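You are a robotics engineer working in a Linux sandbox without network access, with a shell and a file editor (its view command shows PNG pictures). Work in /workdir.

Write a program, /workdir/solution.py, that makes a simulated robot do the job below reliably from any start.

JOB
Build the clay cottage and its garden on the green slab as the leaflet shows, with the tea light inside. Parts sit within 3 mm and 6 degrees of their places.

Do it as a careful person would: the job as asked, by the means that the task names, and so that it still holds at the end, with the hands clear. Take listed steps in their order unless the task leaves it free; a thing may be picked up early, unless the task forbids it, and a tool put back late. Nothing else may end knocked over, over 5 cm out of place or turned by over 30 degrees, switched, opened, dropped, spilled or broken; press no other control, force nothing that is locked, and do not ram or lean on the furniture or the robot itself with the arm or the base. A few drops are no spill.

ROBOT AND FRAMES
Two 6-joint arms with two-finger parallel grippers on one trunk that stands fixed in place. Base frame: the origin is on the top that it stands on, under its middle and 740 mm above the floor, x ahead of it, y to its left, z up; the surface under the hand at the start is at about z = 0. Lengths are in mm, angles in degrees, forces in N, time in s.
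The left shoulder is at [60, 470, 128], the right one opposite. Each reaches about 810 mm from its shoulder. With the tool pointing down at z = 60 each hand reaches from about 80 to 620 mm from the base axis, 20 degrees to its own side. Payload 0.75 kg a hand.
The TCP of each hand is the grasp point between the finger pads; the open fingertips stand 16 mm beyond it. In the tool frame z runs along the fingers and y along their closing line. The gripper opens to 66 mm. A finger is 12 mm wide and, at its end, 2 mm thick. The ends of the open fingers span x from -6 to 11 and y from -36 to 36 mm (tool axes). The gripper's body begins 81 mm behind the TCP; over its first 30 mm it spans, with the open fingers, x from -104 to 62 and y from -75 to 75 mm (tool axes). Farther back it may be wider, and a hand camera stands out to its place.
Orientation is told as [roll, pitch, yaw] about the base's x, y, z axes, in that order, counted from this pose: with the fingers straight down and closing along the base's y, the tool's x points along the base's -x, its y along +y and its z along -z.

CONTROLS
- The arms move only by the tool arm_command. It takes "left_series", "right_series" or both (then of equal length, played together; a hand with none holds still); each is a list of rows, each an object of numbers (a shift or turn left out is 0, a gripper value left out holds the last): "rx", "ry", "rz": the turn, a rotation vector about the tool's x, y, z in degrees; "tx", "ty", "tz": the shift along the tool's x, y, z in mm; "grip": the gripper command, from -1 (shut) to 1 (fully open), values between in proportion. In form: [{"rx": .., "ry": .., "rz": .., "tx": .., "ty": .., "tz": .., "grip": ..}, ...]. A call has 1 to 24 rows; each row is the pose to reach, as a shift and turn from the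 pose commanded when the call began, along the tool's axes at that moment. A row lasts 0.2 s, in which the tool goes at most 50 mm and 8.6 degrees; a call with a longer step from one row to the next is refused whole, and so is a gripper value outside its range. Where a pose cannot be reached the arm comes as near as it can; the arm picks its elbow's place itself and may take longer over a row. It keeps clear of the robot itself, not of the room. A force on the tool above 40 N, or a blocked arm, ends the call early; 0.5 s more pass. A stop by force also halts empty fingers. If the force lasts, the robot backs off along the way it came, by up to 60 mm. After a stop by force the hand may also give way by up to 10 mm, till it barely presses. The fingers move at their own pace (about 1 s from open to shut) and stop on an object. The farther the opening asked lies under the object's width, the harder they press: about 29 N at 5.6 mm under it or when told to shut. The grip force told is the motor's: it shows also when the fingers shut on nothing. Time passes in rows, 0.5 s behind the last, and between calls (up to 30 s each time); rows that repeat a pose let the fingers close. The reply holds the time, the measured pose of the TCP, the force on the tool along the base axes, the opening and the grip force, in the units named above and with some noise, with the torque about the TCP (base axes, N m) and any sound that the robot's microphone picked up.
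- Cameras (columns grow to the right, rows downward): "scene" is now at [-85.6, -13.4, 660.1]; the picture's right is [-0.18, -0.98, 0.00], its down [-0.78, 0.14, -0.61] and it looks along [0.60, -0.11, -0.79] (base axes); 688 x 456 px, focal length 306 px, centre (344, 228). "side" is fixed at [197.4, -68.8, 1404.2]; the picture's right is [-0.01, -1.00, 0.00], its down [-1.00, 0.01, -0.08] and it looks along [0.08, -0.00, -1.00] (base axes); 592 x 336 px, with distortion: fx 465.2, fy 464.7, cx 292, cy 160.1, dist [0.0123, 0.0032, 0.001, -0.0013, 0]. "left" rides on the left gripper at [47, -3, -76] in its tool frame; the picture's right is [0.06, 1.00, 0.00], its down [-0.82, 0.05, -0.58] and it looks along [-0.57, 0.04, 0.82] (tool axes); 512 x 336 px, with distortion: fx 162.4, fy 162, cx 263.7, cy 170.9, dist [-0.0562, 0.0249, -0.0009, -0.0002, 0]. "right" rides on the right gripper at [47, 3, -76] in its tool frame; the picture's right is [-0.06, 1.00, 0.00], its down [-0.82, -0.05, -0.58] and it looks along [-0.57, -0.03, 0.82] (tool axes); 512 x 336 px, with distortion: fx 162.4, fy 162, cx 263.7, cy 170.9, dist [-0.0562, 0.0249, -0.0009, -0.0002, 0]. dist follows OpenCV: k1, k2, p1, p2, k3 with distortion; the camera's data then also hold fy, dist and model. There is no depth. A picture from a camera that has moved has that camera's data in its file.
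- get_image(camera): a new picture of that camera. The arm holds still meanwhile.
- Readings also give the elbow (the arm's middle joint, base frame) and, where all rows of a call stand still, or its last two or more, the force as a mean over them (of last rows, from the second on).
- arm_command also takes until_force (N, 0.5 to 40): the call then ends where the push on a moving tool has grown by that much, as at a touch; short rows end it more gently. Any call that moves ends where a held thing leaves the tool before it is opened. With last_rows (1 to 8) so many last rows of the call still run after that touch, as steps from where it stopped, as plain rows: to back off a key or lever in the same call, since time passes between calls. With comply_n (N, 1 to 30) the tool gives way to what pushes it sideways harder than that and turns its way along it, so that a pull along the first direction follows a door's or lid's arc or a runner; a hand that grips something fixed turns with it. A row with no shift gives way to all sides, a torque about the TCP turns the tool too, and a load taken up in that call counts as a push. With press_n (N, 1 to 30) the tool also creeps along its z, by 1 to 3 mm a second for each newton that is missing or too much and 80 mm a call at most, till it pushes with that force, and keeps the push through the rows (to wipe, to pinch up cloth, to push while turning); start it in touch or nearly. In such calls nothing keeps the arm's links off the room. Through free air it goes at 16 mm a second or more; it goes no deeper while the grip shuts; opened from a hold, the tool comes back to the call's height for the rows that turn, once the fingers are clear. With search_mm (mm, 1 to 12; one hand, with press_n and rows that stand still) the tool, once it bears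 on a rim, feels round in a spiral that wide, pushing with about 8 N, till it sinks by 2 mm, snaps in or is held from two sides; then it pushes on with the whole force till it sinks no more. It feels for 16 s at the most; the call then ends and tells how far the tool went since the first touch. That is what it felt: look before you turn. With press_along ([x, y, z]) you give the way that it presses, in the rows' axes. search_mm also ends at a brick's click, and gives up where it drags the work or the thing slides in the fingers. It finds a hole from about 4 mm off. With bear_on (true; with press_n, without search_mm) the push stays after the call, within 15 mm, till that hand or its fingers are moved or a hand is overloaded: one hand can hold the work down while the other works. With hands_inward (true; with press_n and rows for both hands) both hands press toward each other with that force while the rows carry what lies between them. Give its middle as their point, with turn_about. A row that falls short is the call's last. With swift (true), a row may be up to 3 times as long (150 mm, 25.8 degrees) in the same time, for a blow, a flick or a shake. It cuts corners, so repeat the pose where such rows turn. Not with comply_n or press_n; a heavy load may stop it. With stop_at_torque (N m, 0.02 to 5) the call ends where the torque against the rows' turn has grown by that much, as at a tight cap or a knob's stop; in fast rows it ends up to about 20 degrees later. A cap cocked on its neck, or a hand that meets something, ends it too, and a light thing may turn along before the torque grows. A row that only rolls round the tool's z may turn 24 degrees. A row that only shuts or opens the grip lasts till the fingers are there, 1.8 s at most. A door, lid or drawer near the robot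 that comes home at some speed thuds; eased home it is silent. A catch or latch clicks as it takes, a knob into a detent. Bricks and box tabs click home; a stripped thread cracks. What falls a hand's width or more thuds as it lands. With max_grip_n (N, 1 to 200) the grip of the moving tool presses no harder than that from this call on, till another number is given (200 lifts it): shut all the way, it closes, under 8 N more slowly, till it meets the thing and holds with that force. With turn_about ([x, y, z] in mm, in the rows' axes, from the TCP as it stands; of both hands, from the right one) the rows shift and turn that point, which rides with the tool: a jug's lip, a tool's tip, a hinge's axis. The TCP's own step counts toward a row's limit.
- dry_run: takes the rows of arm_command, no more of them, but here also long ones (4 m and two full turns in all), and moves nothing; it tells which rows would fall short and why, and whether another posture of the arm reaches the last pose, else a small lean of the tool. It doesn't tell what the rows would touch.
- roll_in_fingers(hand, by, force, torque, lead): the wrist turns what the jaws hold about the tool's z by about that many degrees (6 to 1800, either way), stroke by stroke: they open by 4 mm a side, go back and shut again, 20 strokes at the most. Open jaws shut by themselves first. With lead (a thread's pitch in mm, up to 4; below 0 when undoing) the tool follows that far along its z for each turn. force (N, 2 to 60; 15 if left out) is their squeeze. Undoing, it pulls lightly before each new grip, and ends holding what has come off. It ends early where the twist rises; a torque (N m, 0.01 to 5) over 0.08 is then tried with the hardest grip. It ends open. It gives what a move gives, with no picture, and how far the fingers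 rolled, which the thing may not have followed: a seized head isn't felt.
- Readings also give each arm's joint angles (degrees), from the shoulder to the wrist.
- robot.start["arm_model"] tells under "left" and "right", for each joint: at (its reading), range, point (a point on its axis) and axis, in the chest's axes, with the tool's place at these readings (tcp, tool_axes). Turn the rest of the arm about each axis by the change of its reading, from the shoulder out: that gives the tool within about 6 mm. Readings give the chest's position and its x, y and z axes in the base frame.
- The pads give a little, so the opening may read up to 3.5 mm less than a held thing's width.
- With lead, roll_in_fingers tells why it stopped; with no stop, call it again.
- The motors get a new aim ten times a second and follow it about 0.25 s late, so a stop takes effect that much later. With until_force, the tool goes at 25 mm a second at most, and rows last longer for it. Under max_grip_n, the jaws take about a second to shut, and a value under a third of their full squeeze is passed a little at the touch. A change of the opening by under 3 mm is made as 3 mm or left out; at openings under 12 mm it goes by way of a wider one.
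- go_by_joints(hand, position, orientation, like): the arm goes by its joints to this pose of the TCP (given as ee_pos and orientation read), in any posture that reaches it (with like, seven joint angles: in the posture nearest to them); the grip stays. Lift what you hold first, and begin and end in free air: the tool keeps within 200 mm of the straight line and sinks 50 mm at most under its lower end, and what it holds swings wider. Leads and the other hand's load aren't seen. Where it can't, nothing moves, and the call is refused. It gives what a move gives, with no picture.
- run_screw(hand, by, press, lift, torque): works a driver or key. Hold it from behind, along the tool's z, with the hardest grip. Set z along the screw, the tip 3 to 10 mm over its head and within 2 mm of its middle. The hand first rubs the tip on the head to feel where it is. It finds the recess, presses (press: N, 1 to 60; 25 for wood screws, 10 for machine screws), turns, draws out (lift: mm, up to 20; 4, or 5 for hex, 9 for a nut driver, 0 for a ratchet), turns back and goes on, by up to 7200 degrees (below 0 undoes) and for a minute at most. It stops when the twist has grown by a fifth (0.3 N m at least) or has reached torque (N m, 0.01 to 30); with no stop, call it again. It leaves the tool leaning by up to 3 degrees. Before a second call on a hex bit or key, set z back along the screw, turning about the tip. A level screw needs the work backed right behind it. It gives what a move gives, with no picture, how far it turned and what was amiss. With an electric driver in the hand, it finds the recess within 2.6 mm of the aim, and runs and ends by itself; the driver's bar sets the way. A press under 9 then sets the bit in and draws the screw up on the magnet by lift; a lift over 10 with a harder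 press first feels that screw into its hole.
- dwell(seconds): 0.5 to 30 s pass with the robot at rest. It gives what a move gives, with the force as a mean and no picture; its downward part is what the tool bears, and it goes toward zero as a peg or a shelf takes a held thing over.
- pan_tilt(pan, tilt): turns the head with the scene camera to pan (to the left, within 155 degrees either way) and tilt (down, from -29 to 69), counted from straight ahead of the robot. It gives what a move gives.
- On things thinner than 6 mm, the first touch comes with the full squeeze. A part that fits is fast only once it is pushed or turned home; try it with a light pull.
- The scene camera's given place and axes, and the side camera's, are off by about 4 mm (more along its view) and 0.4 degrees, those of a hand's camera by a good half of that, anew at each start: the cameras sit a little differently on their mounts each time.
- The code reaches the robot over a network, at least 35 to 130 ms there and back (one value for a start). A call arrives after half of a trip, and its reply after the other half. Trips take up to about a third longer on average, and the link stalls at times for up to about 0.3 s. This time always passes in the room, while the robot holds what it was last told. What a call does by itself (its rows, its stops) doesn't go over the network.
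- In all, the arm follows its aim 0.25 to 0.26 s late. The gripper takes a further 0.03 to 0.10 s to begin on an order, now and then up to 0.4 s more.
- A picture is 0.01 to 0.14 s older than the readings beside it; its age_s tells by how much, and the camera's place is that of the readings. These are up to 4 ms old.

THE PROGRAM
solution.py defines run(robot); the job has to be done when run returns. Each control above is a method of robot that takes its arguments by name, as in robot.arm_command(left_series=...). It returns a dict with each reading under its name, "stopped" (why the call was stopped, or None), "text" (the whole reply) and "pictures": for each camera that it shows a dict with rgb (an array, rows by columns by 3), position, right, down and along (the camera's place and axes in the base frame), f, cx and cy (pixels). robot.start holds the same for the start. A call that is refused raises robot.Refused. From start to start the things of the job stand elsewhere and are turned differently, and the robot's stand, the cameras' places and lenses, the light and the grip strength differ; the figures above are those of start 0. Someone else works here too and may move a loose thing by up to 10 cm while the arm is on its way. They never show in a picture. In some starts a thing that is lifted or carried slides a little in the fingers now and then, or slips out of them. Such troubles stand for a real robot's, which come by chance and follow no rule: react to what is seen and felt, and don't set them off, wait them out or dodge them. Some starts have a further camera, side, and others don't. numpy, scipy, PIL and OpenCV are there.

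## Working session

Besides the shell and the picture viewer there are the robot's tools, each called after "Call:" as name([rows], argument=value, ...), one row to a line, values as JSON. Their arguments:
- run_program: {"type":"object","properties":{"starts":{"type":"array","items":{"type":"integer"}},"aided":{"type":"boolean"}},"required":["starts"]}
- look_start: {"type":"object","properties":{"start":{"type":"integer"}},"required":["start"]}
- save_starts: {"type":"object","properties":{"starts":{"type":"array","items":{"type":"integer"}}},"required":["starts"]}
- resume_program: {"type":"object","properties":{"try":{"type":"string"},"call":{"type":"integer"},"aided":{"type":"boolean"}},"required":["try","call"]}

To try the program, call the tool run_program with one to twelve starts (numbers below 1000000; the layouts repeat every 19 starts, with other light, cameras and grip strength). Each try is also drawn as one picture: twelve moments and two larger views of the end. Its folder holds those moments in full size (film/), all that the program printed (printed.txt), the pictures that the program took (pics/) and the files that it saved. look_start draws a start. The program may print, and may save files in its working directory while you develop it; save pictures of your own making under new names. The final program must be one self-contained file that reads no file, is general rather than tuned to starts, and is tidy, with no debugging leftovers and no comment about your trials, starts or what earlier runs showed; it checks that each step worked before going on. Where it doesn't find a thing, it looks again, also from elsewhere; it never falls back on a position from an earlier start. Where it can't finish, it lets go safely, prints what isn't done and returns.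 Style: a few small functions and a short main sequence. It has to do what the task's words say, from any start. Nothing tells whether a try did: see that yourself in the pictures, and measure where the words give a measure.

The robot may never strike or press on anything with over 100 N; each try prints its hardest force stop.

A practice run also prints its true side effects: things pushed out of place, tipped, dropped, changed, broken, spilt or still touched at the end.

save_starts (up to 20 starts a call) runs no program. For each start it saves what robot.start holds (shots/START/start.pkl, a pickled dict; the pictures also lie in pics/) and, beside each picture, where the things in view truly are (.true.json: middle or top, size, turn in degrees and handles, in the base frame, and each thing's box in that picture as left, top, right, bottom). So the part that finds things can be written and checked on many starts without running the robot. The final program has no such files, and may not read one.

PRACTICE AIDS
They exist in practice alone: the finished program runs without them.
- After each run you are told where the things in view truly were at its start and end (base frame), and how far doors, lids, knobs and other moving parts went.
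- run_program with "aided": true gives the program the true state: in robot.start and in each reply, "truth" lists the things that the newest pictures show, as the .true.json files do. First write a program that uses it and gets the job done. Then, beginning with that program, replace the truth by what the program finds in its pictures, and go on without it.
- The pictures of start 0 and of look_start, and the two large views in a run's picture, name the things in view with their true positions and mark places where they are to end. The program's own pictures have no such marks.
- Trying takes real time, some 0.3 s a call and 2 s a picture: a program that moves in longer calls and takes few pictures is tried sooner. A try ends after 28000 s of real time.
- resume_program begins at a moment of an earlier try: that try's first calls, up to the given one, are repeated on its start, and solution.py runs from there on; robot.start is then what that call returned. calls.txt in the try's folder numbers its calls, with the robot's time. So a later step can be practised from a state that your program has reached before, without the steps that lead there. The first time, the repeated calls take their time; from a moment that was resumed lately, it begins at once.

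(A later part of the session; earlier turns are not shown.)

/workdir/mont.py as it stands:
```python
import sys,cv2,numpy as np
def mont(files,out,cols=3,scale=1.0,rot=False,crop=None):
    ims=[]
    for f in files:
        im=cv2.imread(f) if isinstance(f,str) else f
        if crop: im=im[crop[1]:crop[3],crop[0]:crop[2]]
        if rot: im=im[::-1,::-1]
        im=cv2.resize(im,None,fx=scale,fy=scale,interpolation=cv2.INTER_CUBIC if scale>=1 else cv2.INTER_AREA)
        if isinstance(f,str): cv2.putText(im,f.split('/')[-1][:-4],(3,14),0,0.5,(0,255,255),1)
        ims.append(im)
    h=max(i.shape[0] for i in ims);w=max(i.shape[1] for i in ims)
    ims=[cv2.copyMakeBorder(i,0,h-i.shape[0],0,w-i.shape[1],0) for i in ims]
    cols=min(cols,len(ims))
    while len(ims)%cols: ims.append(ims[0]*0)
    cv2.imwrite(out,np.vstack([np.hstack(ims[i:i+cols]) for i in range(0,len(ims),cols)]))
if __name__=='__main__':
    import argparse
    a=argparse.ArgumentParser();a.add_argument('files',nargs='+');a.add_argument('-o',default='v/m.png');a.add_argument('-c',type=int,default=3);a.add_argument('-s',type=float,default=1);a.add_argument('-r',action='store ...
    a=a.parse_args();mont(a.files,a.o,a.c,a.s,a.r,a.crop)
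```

View /workdir/v/m.png

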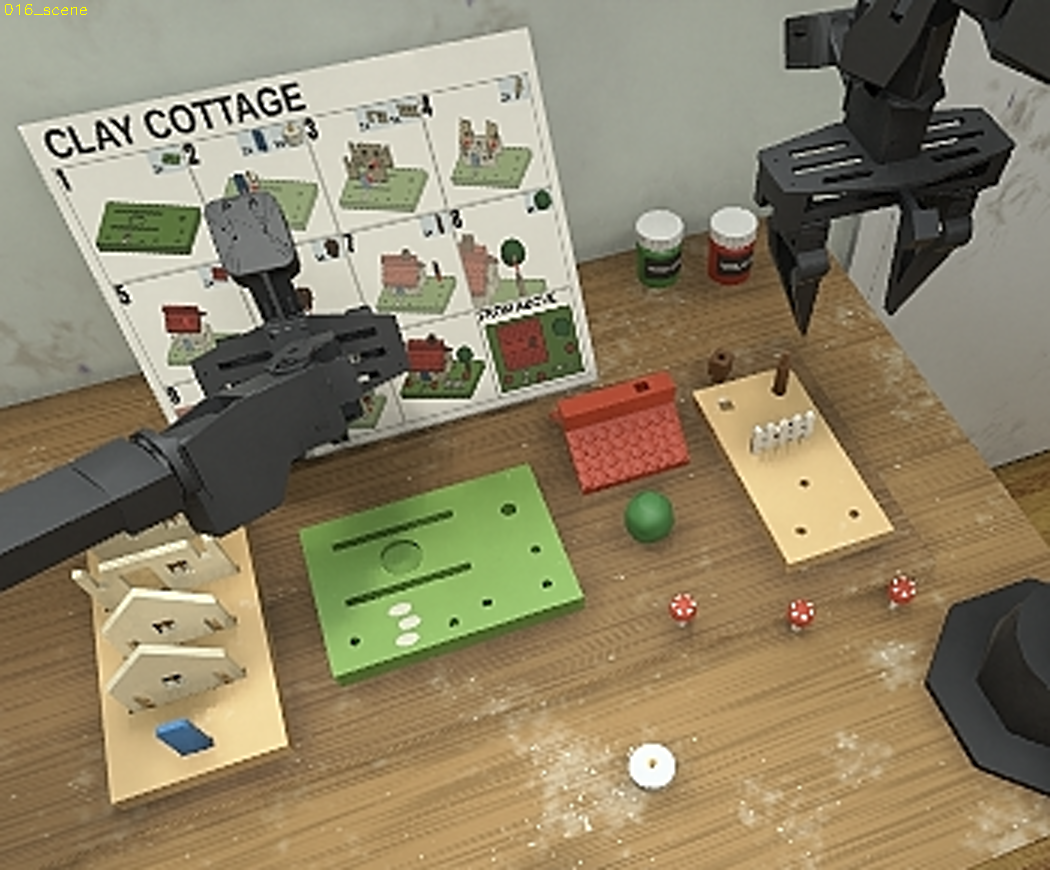

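```bash
cd /workdir; cat > xlib.py <<'EOF'
import numpy as np, time, pickle, json
from scipy.spatial.transform import Rotation as Rot
np.set_printoptions(precision=1,suppress=True,linewidth=200)
R0=np.diag([-1.,1,-1])
def ori(r,p,y): return Rot.from_euler('xyz',[r,p,y],degrees=True).as_matrix()@R0
def Rz(a):
    c,s=np.cos(np.radians(a)),np.sin(np.radians(a));return np.array([[c,-s,0],[s,c,0],[0,0,1]])
def Ry(a):
    c,s=np.cos(np.radians(a)),np.sin(np.radians(a));return np.array([[c,0,s],[0,1,0],[-s,0,c]])
def fk(h,q):
    s=1 if h=='right' else -1
    R=Rz(s*q[0])@Ry(q[1]);p=np.array([60,-470*s,128.])+R@[59.55,0,300]
    R=R@Ry(q[2]);p=p+R@[0,0,300]
    R=R@Rz(s*q[3])@Ry(q[4])@Rz(s*q[5])
    return p+R@[0,0,199.77],R
def ik(h,p,R):
    s=1 if h=='right' else -1
    w=np.array(p)-R@[0,0,199.77]-[60,-470*s,128]
    hd=np.degrees(np.arctan2(w[1],w[0]));r=np.hypot(w[0],w[1]);d=np.hypot(r,w[2]);a=np.hypot(59.55,300);b=300
    if d>a+b-4: return None
    up=np.degrees(np.arctan2(r,w[2])-np.arccos((a*a+d*d-b*b)/(2*a*d)))
    fo=np.degrees(np.arctan2(r,w[2])+np.arccos((b*b+d*d-a*a)/(2*b*d)))
    q2=up-11.227;M=(Rz(hd)@Ry(fo)).T@R
    e=Rot.from_matrix(M).as_euler('ZYZ',degrees=True)
    q=np.array([s*hd,q2,fo-q2,s*e[0],e[1],s*e[2]])
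    return q
LO=np.array([-175,-104,2,-175,-105,-175]);HI=np.array([175,70,178,175,126,175])
def reach(h,p,R):
    q=ik(h,p,R)
    return q is not None and (q>LO+2).all() and (q<HI-2).all()
LOG=[]
class Arm:
    def __init__(s,robot,h):
        s.r=robot;s.h=h;st=robot.start;s.o=st
        s.p=np.array(st[h+'_ee_pos']);s.R=ori(*st[h+'_orientation'])
    def send(s,poses,grip=None,**kw):
        for k in range(0,len(poses),24):
            rows=[]
            for p,R in poses[k:k+24]:
                d=s.R.T@(np.array(p,float)-s.p);rv=Rot.from_matrix(s.R.T@R).as_rotvec(degrees=True)
                rows.append(dict(zip(('tx','ty','tz','rx','ry','rz'),map(float,np.r_[d,rv]))))
                if grip is not None: rows[-1]['grip']=float(grip)
            o=s.r.arm_command(**{s.h+'_series':rows},**kw)
            s.p=np.array(p,float);s.R=R;s.o=o
            LOG.append(dict(kind='move',h=s.h,p=s.p,R=s.R,o={k:v for k,v in o.items() if k!='pictures'}))
            extra=[l for l in o['text'].split('\n') if not l.startswith(('t:','left_','right_','chest','head','left joints allow','right joints allow'))]
            if extra or o['stopped']: print('EXTRA',o['stopped'],extra,[k for k in o if not k.startswith(('left_','right_'))])
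        return o
    def go(s,p,R,step=40,hold=1,quiet=False,**kw):
        p=np.array(p,float)
        if not reach(s.h,p,R): print('unreachable',s.h,p,ik(s.h,p,R));return None
        q0=ik(s.h,s.p,s.R);q1=ik(s.h,p,R)
        n=max(1,int(np.ceil(np.linalg.norm(p-s.p)/step)))
        while True:
            Rs=[s.R]+[fk(s.h,q0+(q1-q0)*(i+1)/n)[1] for i in range(n)]
            if max(Rot.from_matrix(a.T@b).magnitude() for a,b in zip(Rs,Rs[1:]))<np.radians(8.2):break
            n+=1
        poses=[(s.p+(p-s.p)*(i+1)/n,Rs[i+1]) for i in range(n)]+[(p,R)]*hold
        for k in range(0,len(poses),18): o=s.send(poses[k:k+18],**kw)
        if not quiet: print(s.h,'cmd',p,'err',np.array(o[s.h+'_ee_pos'])-p,o[s.h+'_orientation'],o[s.h+'_contact_force'],o[s.h+'_gripper_width'],o['t'])
        return o
    def grip(s,w,n=1,**kw):
        o=s.send([(s.p,s.R)]*n,grip=max(-1,min(1,w/33-1)),**kw);print('grip',w,o[s.h+'_gripper_width'],o[s.h+'_gripper_force'],o['t']);return o
    def look(s,target,dist,elev,yaw,off=0,safe=None):
        """camera at dist from target, looking elev degrees from straight down; off: target's angle above the axis in the picture"""
        R=ori(0,-(elev+off-35),yaw)
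        d=Rz(yaw)@[np.sin(np.radians(elev)),0,-np.cos(np.radians(elev))]
        p=np.array(target)-dist*d-R@[47,0,-76]
        if not reach(s.h,p,R): print('unreachable',s.h,p,ik(s.h,p,R));return None
        if safe:
            s.go([*s.p[:2],max(safe,s.p[2])],s.R,hold=0,quiet=True);s.go([*p[:2],max(safe,p[2])],R,hold=0,quiet=True)
        s.go(p,R);return s.snap()
    def snap(s,cam=None):
        o=s.r.get_image(camera=cam or s.h)
        LOG.append(dict(kind='pic',h=s.h,cam=cam or s.h,pic=o['pictures'][cam or s.h],truth=o.get('truth'),o={k:v for k,v in s.o.items() if k!='pictures'}))
        return o
def save(): pickle.dump(LOG,open('log.pkl','wb'))
EOF
cat > x1.py <<'EOF'
def run(robot):
    L=Arm(robot,'left');R=Arm(robot,'right')
    R.go([300,-330,260],ori(0,0,0))
    def lf(c,r):
        z=[198,120,42][r];return [565+z*0.47,[140,38,-62,-165][c],z]
    for c in (0,1):
        for r in (0,1,2):
            L.look(lf(c,r),105,50,0,off=30)
    L.go([300,330,260],ori(0,0,0))
    R.go([450,-100,260],ori(0,-40,0))
    for c in (2,3):
        for r in (0,1,2):
            R.look(lf(c,r),105 if r<2 else 125,50 if r<2 else 35,0,off=30)
    save()
EOF
python3 -c "
import json,numpy as np
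c=json.load(open('runs/002_start1/pics/016_scene.json'))
def bp(u,v,z):
    u=u/3+130;v=v/3
    d=np.array(c['along'])+np.array(c['right'])*(u-c['cx'])/c['f']+np.array(c['down'])*(v-c['cy'])/c['f']
    return c['position']+d*(z-c['position'][2])/d[2]
print(bp(19,126,265),bp(528,29,265),bp(597,378,0))
"
cat xlib.py x1.py > solution.py
```

```text
[713.43744561 201.15992228 265.        ] [ 706.49909567 -221.67844238  265.        ] [ 561.67904293 -220.81702957    0.        ]
```

```bash
cd /workdir; cat > x1.py <<'EOF'
def run(robot):
    L=Arm(robot,'left');R=Arm(robot,'right')
    R.go([300,-330,260],ori(0,0,0))
    def lf(c,r):
        z=[198,120,42][r];return [565+z*0.547,[140,38,-62,-165][c],z]
    for c in (0,1):
        for r in (0,1,2):
            L.look(lf(c,r),118,55 if r<2 else 45,0,off=28)
    L.go([450,200,260],ori(0,0,0))
    # walls
    for t,d,e,y in (([256,230,50],90,55,0),([256,230,50],100,45,40),([311,230,70],120,50,0),([421,230,55],140,25,0),([476,230,55],130,25,0),([476,230,55],130,5,0),([450,200,55],130,35,60),([450,260,55],130,35,-60),([400,260,55],130,45,-90),([476,230,50],120,35,-130),([476,230,50],120,30,-180),([421,230,55],125,25,-180),([256,230,55],125,20,-180)):
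        L.look(t,d,e,y,off=30,safe=190)
    L.go([300,330,260],ori(0,0,0))
    R.go([450,-100,260],ori(0,-40,0))
    for c in (2,3):
        for r in (0,1,2):
            R.look(lf(c,r),118 if r<2 else 135,55 if r<2 else 35,0,off=28)
    R.go([450,-100,260],ori(0,0,0))
    for t,d,e,y in (([361,0,29],200,0,0),([361,40,29],130,0,0),([361,-60,29],130,0,0),([456,-210,50],140,0,0),([456,-210,40],150,45,0),([456,-240,40],140,40,90),([341,-200,30],100,55,0),([381,-355,40],90,50,0),([446,-385,55],100,45,0),([498,-341,25],125,20,-20),([194,-287,20],90,55,60),([111,-113,20],90,55,90)):
        R.look(t,d,e,y,off=30,safe=190)
    save()
EOF
cat xlib.py x1.py > solution.py
```

```text
(no output)
```

Call:
run_program(starts=[1], aided=true)

```text
start 1: the program ran to its end; ended at 121 s after 102 calls; force stops 0; side effects: none; picture: runs/003_start1/film.png
truly, at the start (base frame, mm): green clay garden slab middle [361.0, 0.0, 19.0], turned -90.0 degrees; battery tea light middle [111.0, -113.0, 17.0], turned 173.0 degrees; cottage back wall middle [476.0, 230.0, 46.0], turned -90.0 degrees; cottage doorway wall middle [421.0, 230.0, 46.0], turned -90.0 degrees; blue clay door middle [256.0, 230.0, 42.0], turned -90.0 degrees; cottage gable wall middle [366.0, 230.0, 57.0], turned -90.0 degrees; cottage gable wall middle [311.0, 230.0, 57.0], turned -90.0 degrees; red clay roof middle [456.0, -210.0, 41.0], turned -90.0 degrees; square clay chimney middle [498.0, -341.0, 25.0], turned 131.0 degrees; clay tree trunk middle [446.0, -385.0, 44.0], turned -90.0 degrees; clay tree crown middle [341.0, -200.0, 30.0], turned -90.0 degrees; white clay fence middle [381.0, -355.0, 36.0], turned -90.0 degrees; red clay toadstool middle [231.0, -189.0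, 27.0], turned 133.0 degrees; red clay toadstool middle [183.0, -382.0, 18.0], turned 33.0 degrees; red clay toadstool middle [194.0, -287.0, 18.0], turned 105.0 degrees; cottage ware board middle [371.0, 0.0, 5.0], turned -90.0 degrees
truly, at the end (base frame, mm): green clay garden slab middle [361.0, 0.0, 19.0], turned -90.0 degrees; battery tea light middle [111.0, -113.0, 17.0], turned 173.0 degrees; cottage back wall middle [476.0, 230.0, 46.0], turned -90.0 degrees; cottage doorway wall middle [421.0, 230.0, 46.0], turned -90.0 degrees; blue clay door middle [256.0, 230.0, 42.0], turned -90.0 degrees; cottage gable wall middle [366.0, 230.0, 57.0], turned -90.0 degrees; cottage gable wall middle [311.0, 230.0, 57.0], turned -90.0 degrees; red clay roof middle [456.0, -210.0, 41.0], turned -90.0 degrees; square clay chimney middle [498.0, -341.0, 25.0], turned 131.0 degrees; clay tree trunk middle [446.0, -385.0, 44.0], turned -90.0 degrees; clay tree crown middle [341.0, -200.0, 30.0], turned -90.0 degrees; white clay fence middle [381.0, -355.0, 36.0], turned -90.0 degrees; red clay toadstool middle [231.0, -189.0, 27.0], turned 133.0 degrees; red clay toadstool middle [194.0, -287.0, 18.0], turned 105.0 degrees; slab rack middle [371.0, 230.0, 18.0], turned -90.0 degrees; cottage ware board middle [371.0, 0.0, 5.0], turned -90.0 degrees
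ft cmd [452.1 256.4 119.2] err [ 1. -0.  5.] [-0.1, -30.7, -59.8] [-0.4, 0.4, 2.9] 65.9 43.6
left cmd [400.  267.1 118.9] err [-0.3 -0.2  4.9] [0.5, -40.7, -90.6] [0.0, 0.5, 2.2] 65.9 47.5
left cmd [469.7 222.4 106. ] err [ 1.5 -0.9  6.7] [0.6, -30.4, -130.0] [0.7, -0.2, 1.5] 65.9 51.7
unreachable left [461.3 230.  190. ] [  26.3   43.3   34.1   13.1  124.6 -148.3]
left cmd [461.3 230.  104.9] err [-0.2 -0.3  1.9] [0.6, -24.9, -179.9] [-5.9, 3.7, -0.9] 65.9 55.2
unreachable left [461.3 230.  190. ] [  26.3   43.3   34.1   13.1  124.6 -148.3]
left cmd [403.7 230.  112.9] err [ 0.4 -1.   6. ] [0.9, -19.7, 179.8] [1.2, 0.3, 2.1] 65.9 57.6
left cmd [233.7 230.  111.2] err [1.5 0.2 4. ] [0.6, -14.3, -179.8] [0.2, 0.8, 2.8] 65.9 61.4
left cmd [300. 330. 260.] err [-0.5 -0.2 -5. ] [-0.2, 0.6, -0.4] [0.3, -0.7, -2.0] 65.9 67.5
right cmd [ 450. -100.  260.] err [-3.  -2.4  0.8] [-0.2, -39.6, 0.1] [-2.5, -4.3, -2.6] 65.9 69.7
unreachable right [664.6 -62.  249.8] None
unreachable right [621.9 -62.  171.8] None
unreachable right [587.7 -62.  107.5] None
unreachable right [ 664.6 -165.   249.8] None
right cmd [ 621.9 -165.   171.8] err [-2.4 -4.1 -1. ] [0.1, -47.2, -0.7] [-5.2, -4.5, -0.2] 65.9 71.7
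right cmd [ 587.7 -165.   107.5] err [-1.   0.4  2. ] [0.4, -28.0, -0.2] [-5.8, -3.9, -1.1] 65.9 73.1
unreachable right [ 450. -100.  260.] None
unreachable right [401.2   0.  149.2] None
unreachable right [401.2  40.   79.2] None
unreachable right [401.2 -60.  190. ] None
right cmd [401.2 -60.   79.2] err [-1.7 -0.3  2.7] [-0.2, 4.7, 0.3] [-5.6, -6.2, -0.4] 65.9 76.6
unreachable right [401.2 -60.  190. ] None
right cmd [ 496.2 -210.   110.2] err [-1.2  0.1 -8.9] [-0.2, 6.0, -0.4] [5.0, 3.9, 1.4] 65.9 79.6
right cmd [ 434.8 -210.   118.1] err [1.1 1.  2.5] [0.7, -40.3, -0.8] [-0.1, 0.5, 1.9] 65.9 84.1
right cmd [ 456.  -247.9  111.9] err [2.2 1.1 4.6] [-0.2, -35.5, 90.0] [0.8, 0.2, 2.3] 65.9 90.0
right cmd [ 347.5 -200.    74.5] err [1.4 3.4 4. ] [1.3, -50.4, -1.2] [-0.1, 0.5, 1.2] 65.9 96.6
right cmd [ 399.  -355.    77.3] err [0.2 0.7 4.1] [1.3, -45.5, -1.0] [-0.4, 0.9, 1.1] 65.9 100.9
right cmd [ 460.1 -385.    97.7] err [2.1 2.4 5.1] [0.8, -40.4, -0.6] [-0.1, -0.2, 1.8] 65.9 104.6
right cmd [ 519.  -348.6   81.2] err [1.2 2.  4.3] [0.7, -14.8, -20.2] [0.8, -0.3, 2.7] 65.9 108.8
right cmd [ 201.4 -274.3   58.8] err [1.3 1.9 2.6] [-0.4, -51.0, 60.0] [-0.4, 0.4, 0.6] 65.9 115.3
right cmd [111.  -98.3  58.8] err [3.4 2.7 4.9] [-0.7, -50.9, 90.3] [0.5, 0.1, 1.1] 65.9 120.5
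```

```bash
cd /workdir; ls runs/003_start1 runs/003_start1/pics | tr '\n' ' '; F=$(ls runs/003_start1/pics/*_left.png | tail -n +2); python3 mont.py $(echo "$F" | head -6) -c 3 -s 2.6 -r --crop 140 0 390 170 -o v/a.png;  python3 mont.py $(echo "$F" | tail -n +7 | head -6) -c 3 -s 2.2 -r --crop 110 0 420 230 -o v/b.png; python3 mont.py $(echo "$F" | tail -n +13 ) -c 3 -s 2.2 -r --crop 110 0 420 200 -o v/c.png
```

```text
runs/003_start1: calls.txt film film.png log.pkl pics printed.txt solution.py  runs/003_start1/pics: 000_left.json 000_left.png 000_right.json 000_right.png 000_scene.json 000_scene.png 000_side.json 000_side.png 003_left.json 003_left.png 006_left.json 006_left.png 012_left.json 012_left.png 017_left.json 017_left.png 021_left.json 021_left.png 026_left.json 026_left.png 031_left.json 031_left.png 035_left.json 035_left.png 040_left.json 040_left.png 046_left.json 046_left.png 051_left.json 051_left.png 055_left.json 055_left.png 059_left.json 059_left.png 062_left.json 062_left.png 067_left.json 067_left.png 074_right.json 074_right.png 076_right.json 076_right.png 079_right.json 079_right.png 083_right.json 083_right.png 088_right.json 088_right.png 093_right.json 093_right.png 098_right.json 098_right.png 103_right.json 103_right.png 107_right.json 107_right.png 112_right.json 112_right.png 117_right.json 117_right.png 122_right.json 122_right.png 
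```

View /workdir/v/a.png

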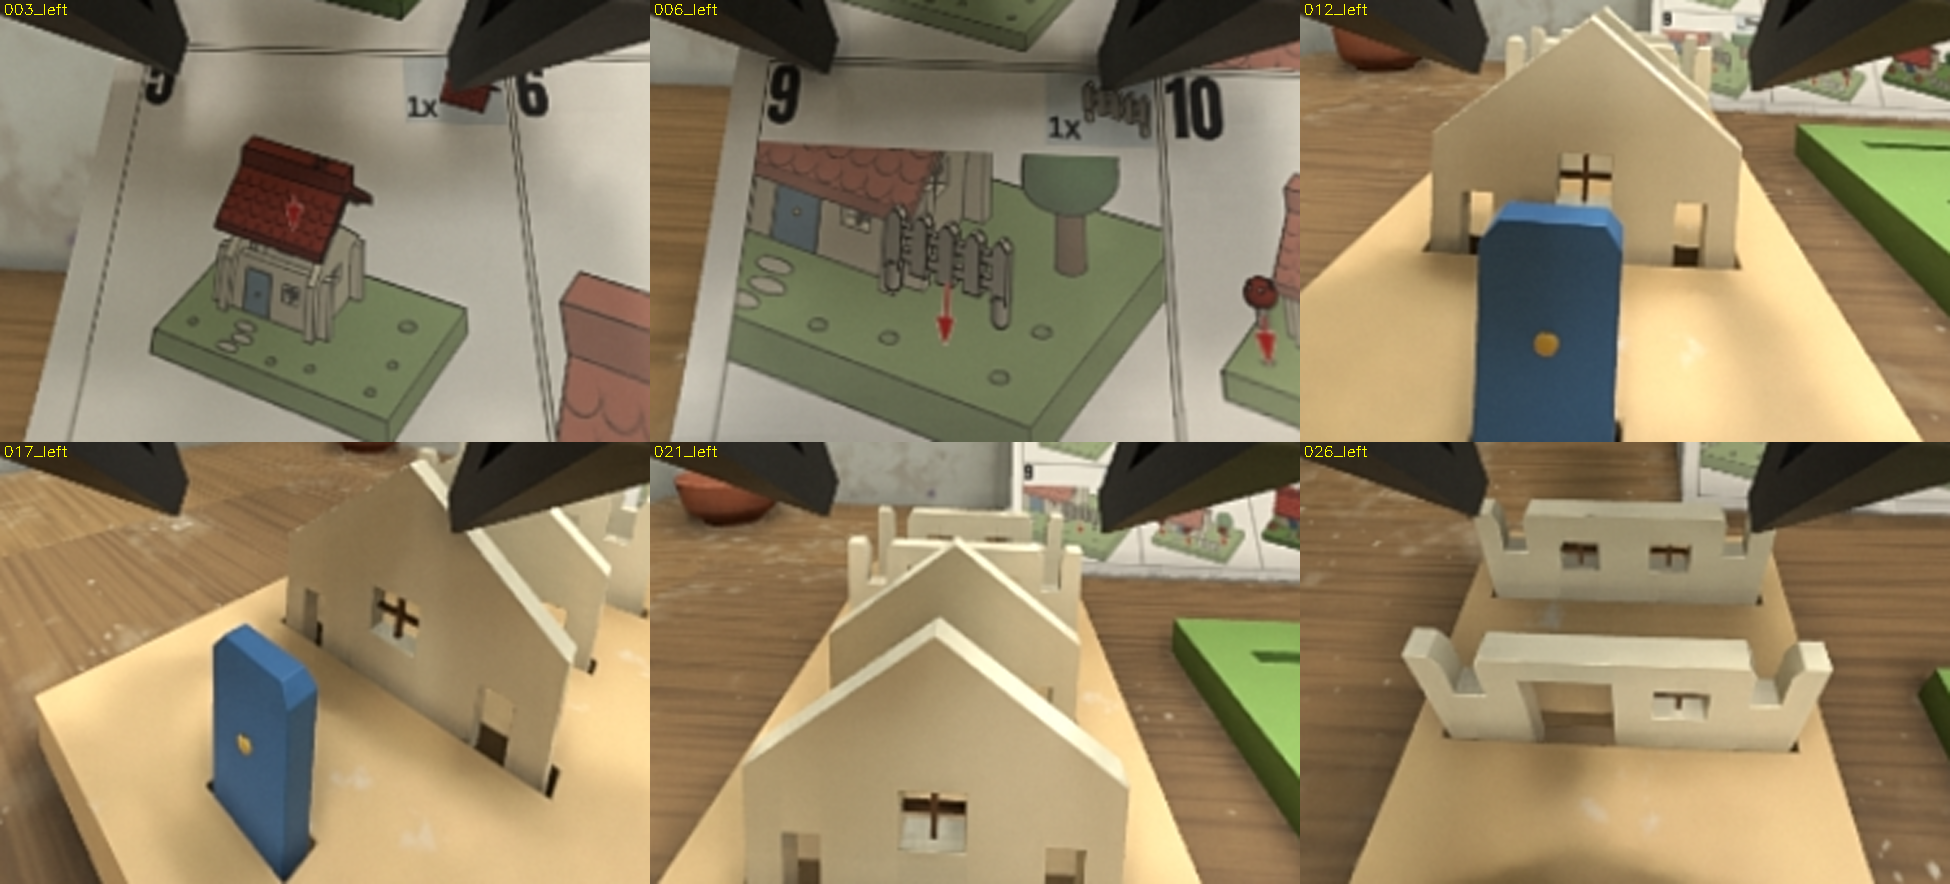

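View /workdir/v/b.png

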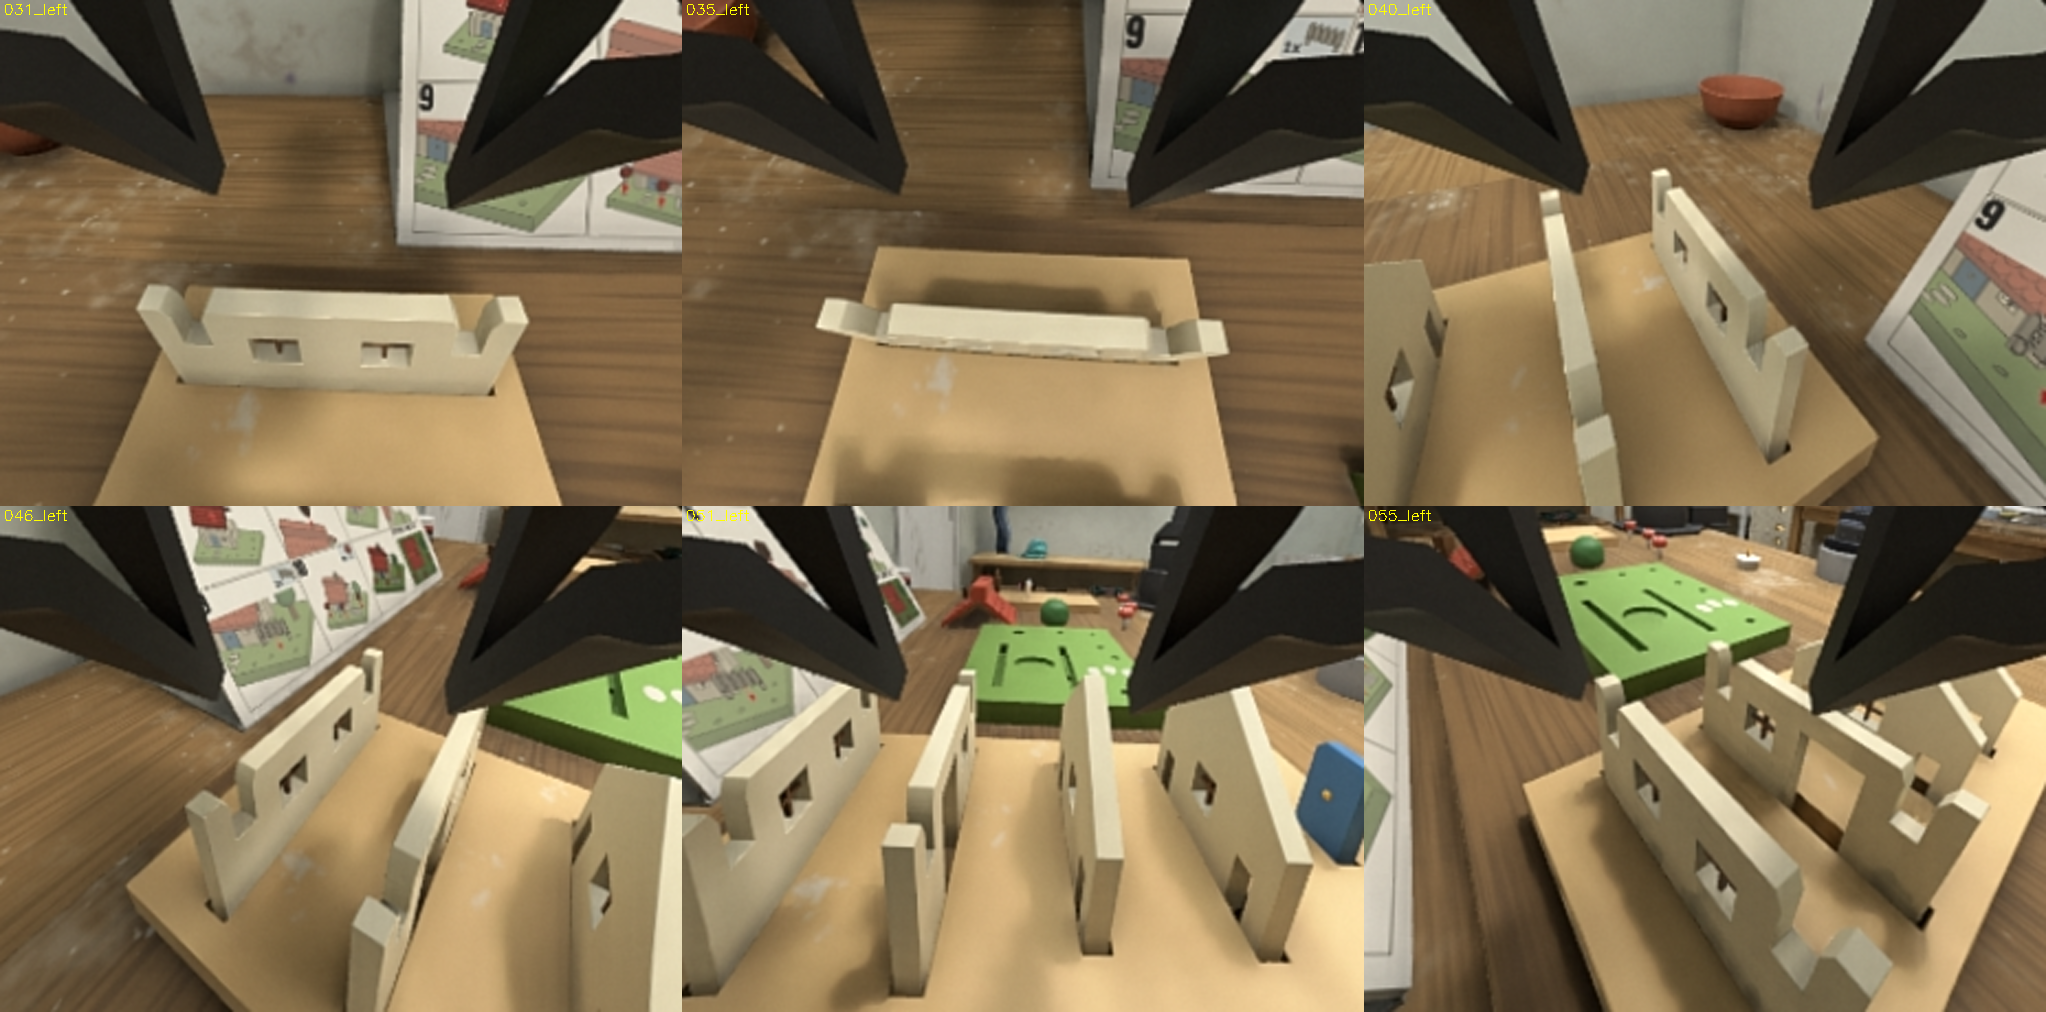

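View /workdir/v/c.png

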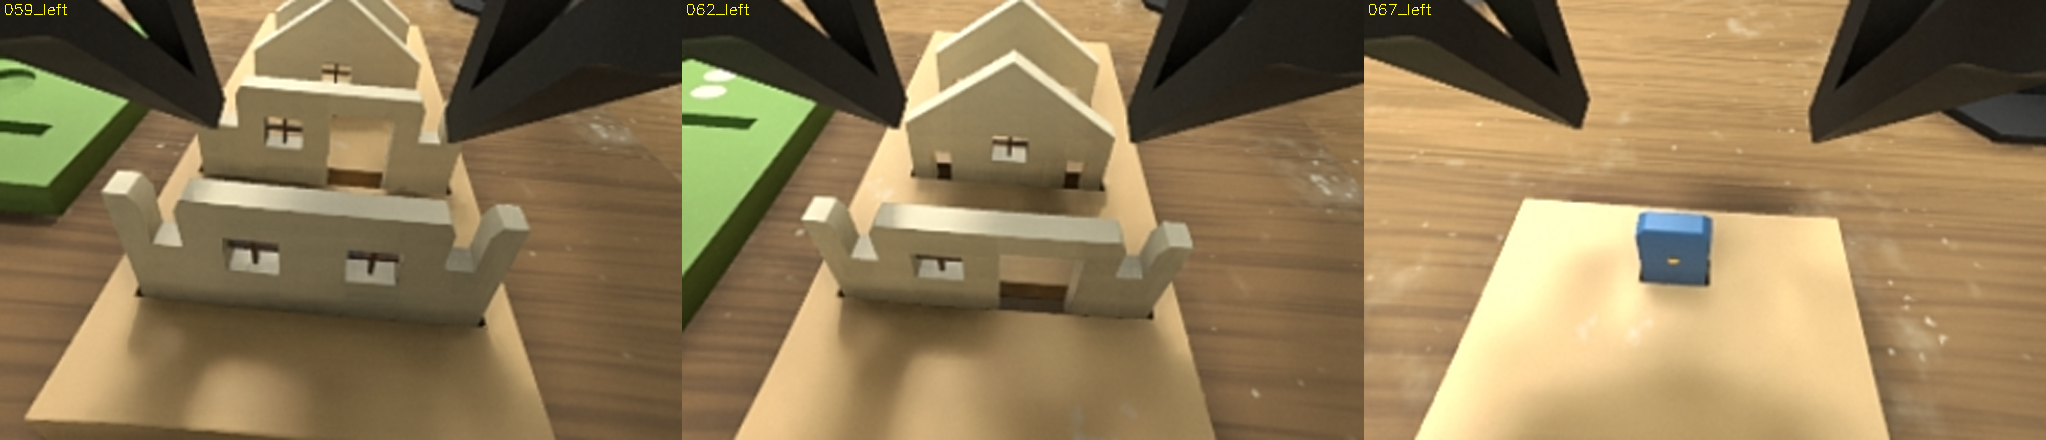

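```bash
cd /workdir; F=$(ls runs/003_start1/pics/*_right.png | tail -n +2); python3 mont.py $(echo "$F" | head -6) -c 3 -s 2.2 -r --crop 110 0 420 200 -o v/a.png;  python3 mont.py $(echo "$F" | tail -n +7 | head -6) -c 3 -s 3.6 -r --crop 170 0 350 160 -o v/b.png
```

```text
(no output)
```

View /workdir/v/a.png

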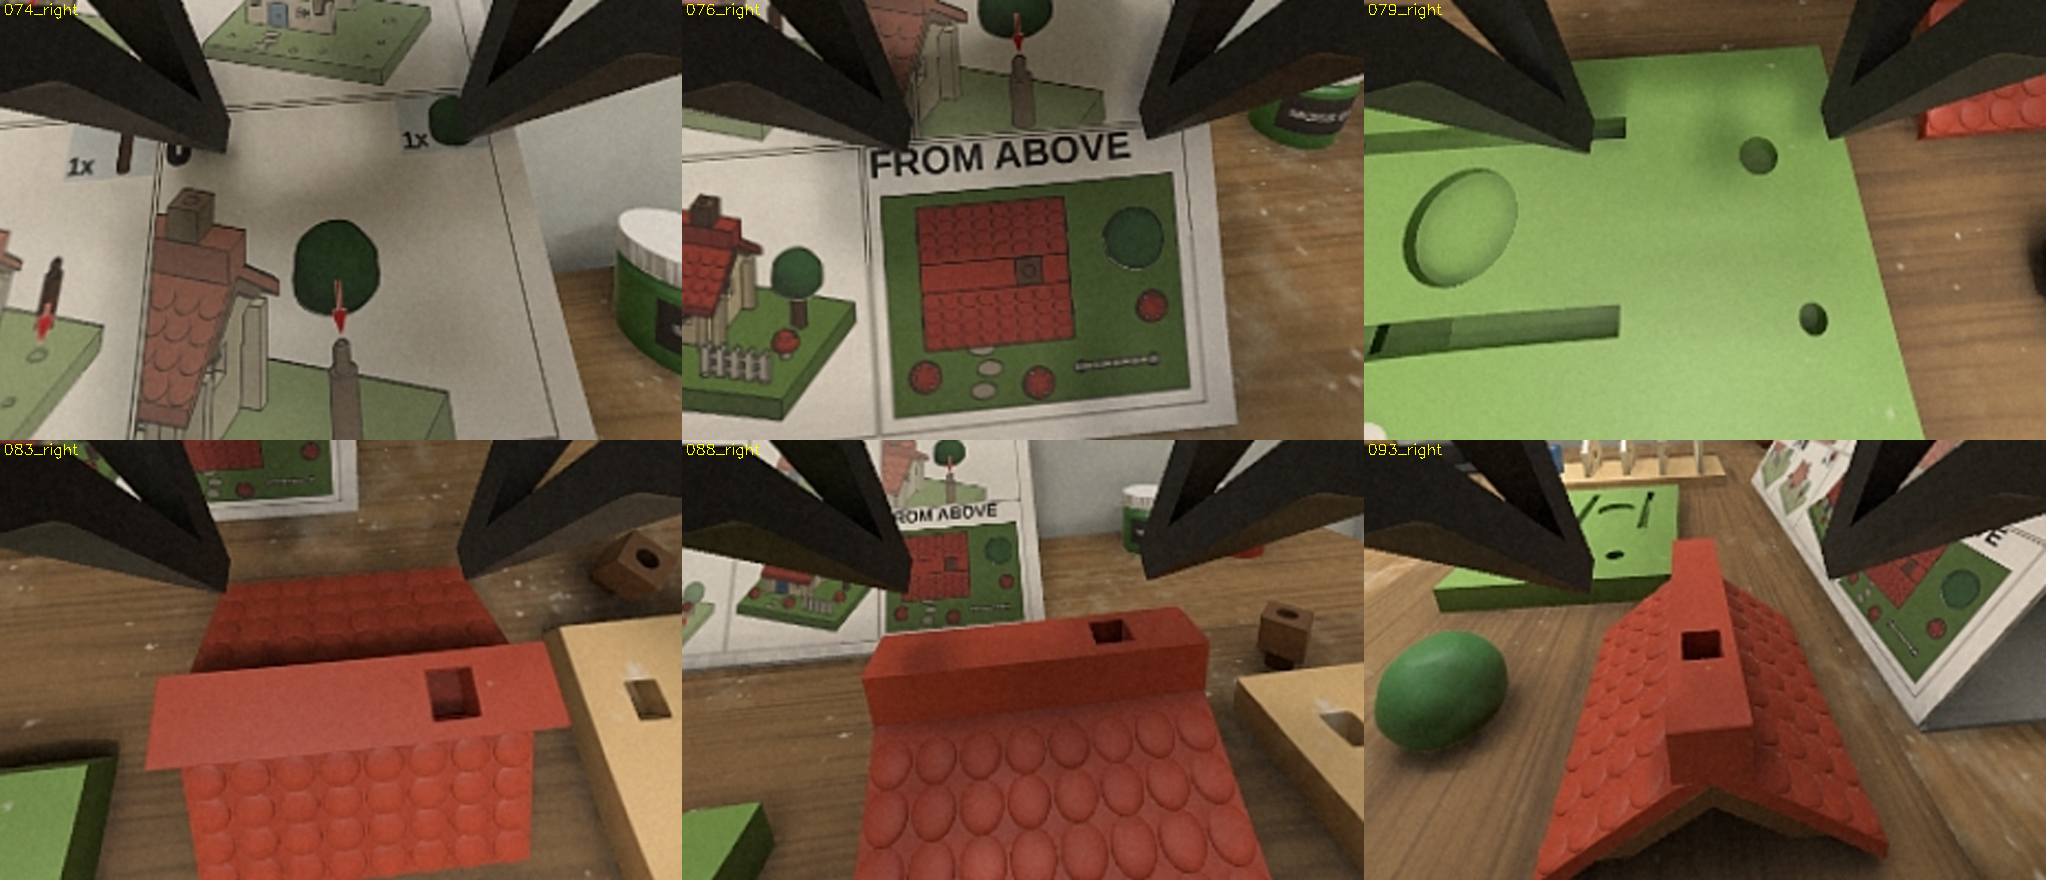

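View /workdir/v/b.png

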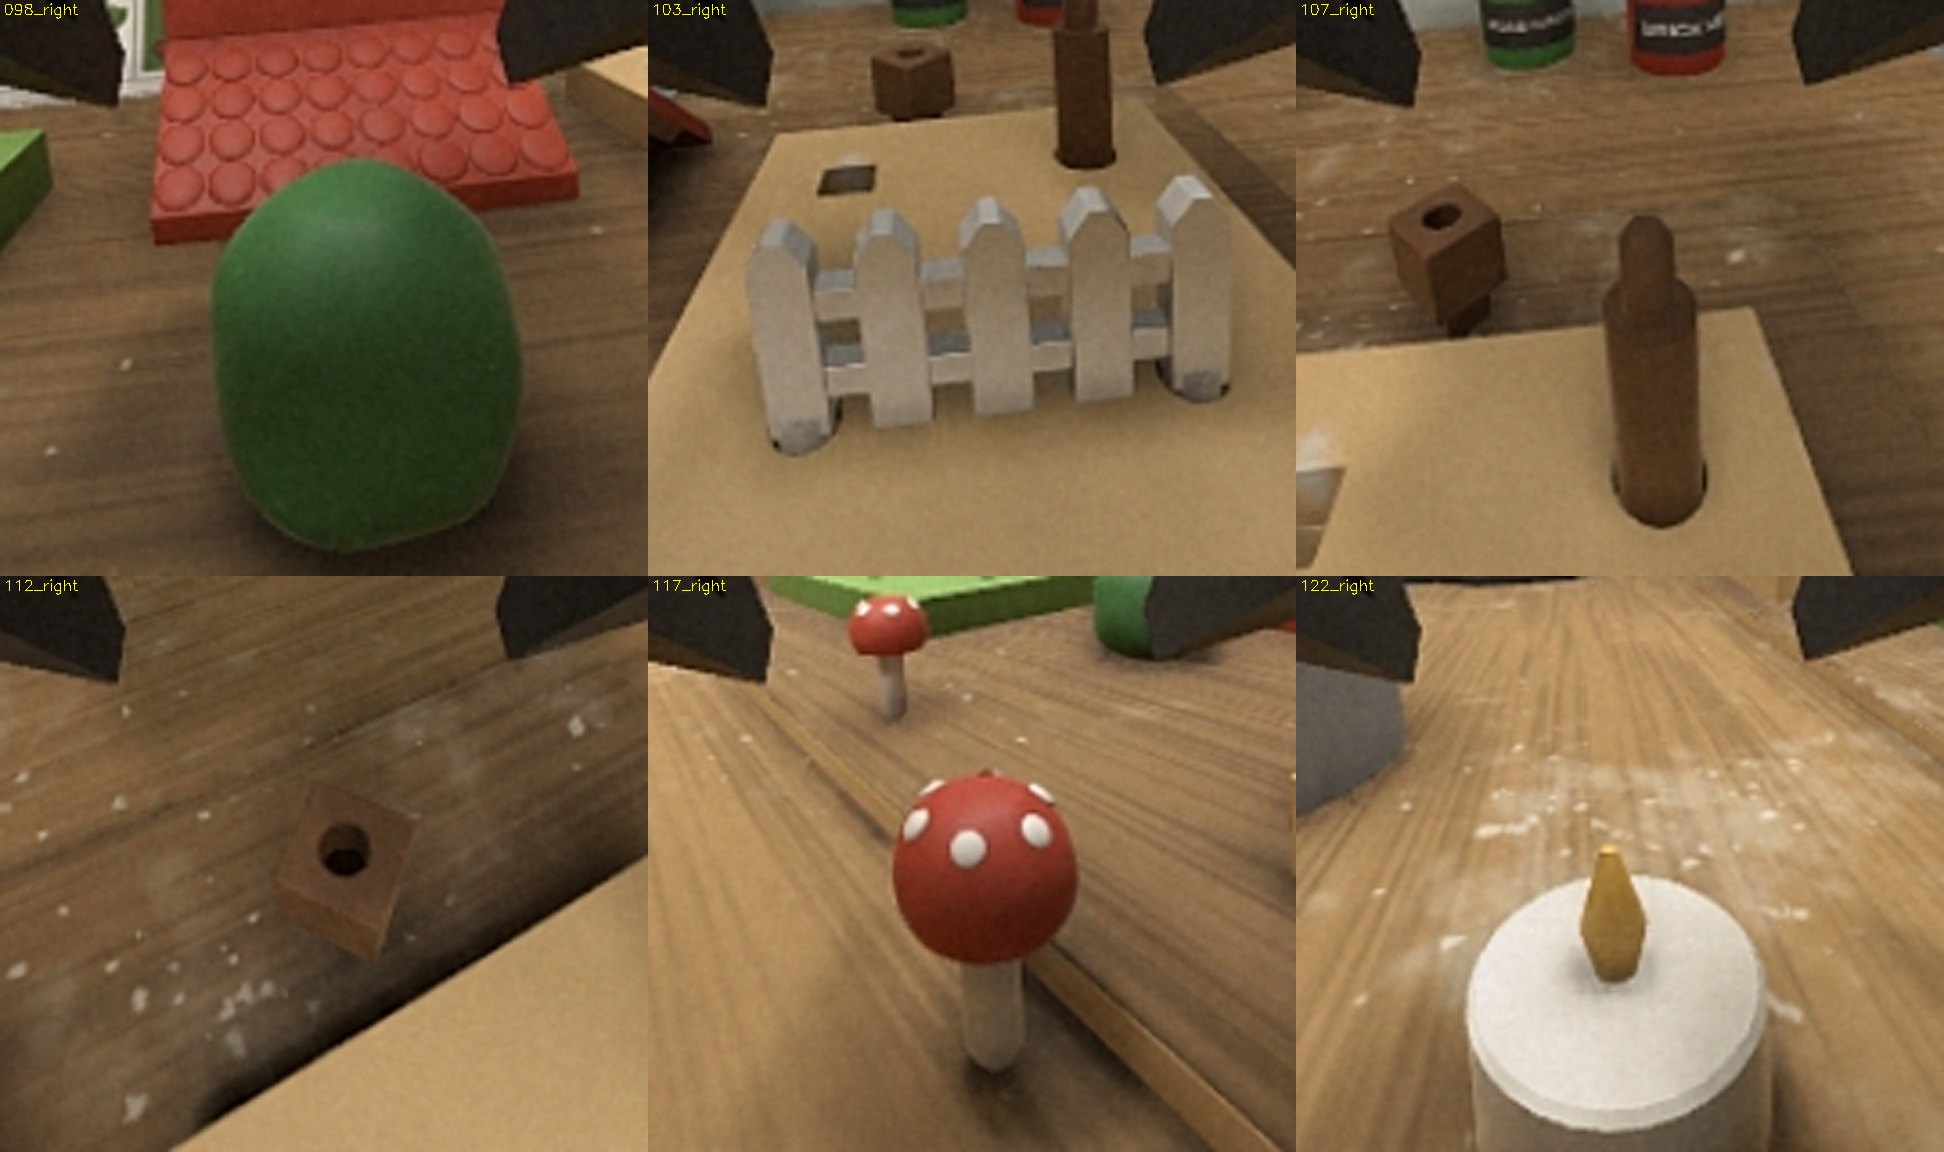

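```bash
cd /workdir; cat > x2.py <<'EOF'
def run(robot):
    L=Arm(robot,'left');R=Arm(robot,'right')
    R.go([300,-330,260],ori(0,0,0))
    for t,d,e,y in (([361,0,29],200,10,-55),([361,40,29],130,10,-55),([350,40,29],125,15,-90),([350,40,29],110,35,-90),([350,40,29],110,35,0),([350,40,29],125,10,0),([310,70,29],125,10,0),([410,50,29],120,20,-70),([350,0,29],140,30,-55),([350,40,29],125,20,-140)):
        L.look(t,d,e,y,off=22)
    def lf(c,r):
        z=[198,120,42][r];return [565+z*0.547,[140,38,-62,-165][c],z]
    L.go([400,150,200],ori(0,-40,-30))
    L.look(lf(1,0),135,70,-25,off=28)
    L.look(lf(1,2),130,50,-30,off=28)
    L.go([400,150,200],ori(0,-40,-30))
    p0=np.array([370,50,100.]);Q=ori(0,-20,-70)
    L.go(p0,Q);L.snap()
    for ax in range(3):
        for d in (2,4,6,8,10,12,10,8,6,4,2,0,-2,-4,-6,-8,-4,0):
            p=p0.copy();p[ax]+=d
            L.go(p,Q,hold=0)
            if d in (12,-8,0): L.snap()
    for i in range(3):
        o=robot.dwell(seconds=2);print(o['left_ee_pos'],o['left_orientation'])
    L.go([300,330,260],ori(0,0,0))
    R.go([400,-150,200],ori(0,-40,30))
    R.look(lf(2,0),135,70,25,off=28)
    R.look(lf(3,0),135,70,15,off=28)
    R.look(lf(2,2),135,50,30,off=28)
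    R.go([400,-150,200],ori(0,-40,30))
    for t,d,e,y in (([361,0,29],200,10,55),([361,-40,29],130,10,55),([350,30,29],115,30,90),([320,-60,29],125,10,0),([400,-80,29],120,20,30)):
        R.look(t,d,e,y,off=22)
    # gentle side push on the slab
    R.grip(0)
    R.go([300,-135,100],ori(0,0,0))
    R.go([300,-135,36],ori(0,0,0));R.snap()
    for y in range(-130,-85,5):
        o=R.go([300,y,36],ori(0,0,0))
        if abs(o['right_contact_force'][1])>25:break
    o=R.snap('scene');print(o['truth'][0])
    R.go([300,-135,36],ori(0,0,0));R.go([300,-135,120],ori(0,0,0))
    save()
EOF
cat xlib.py x2.py > solution.py
```

```text
(no output)
```

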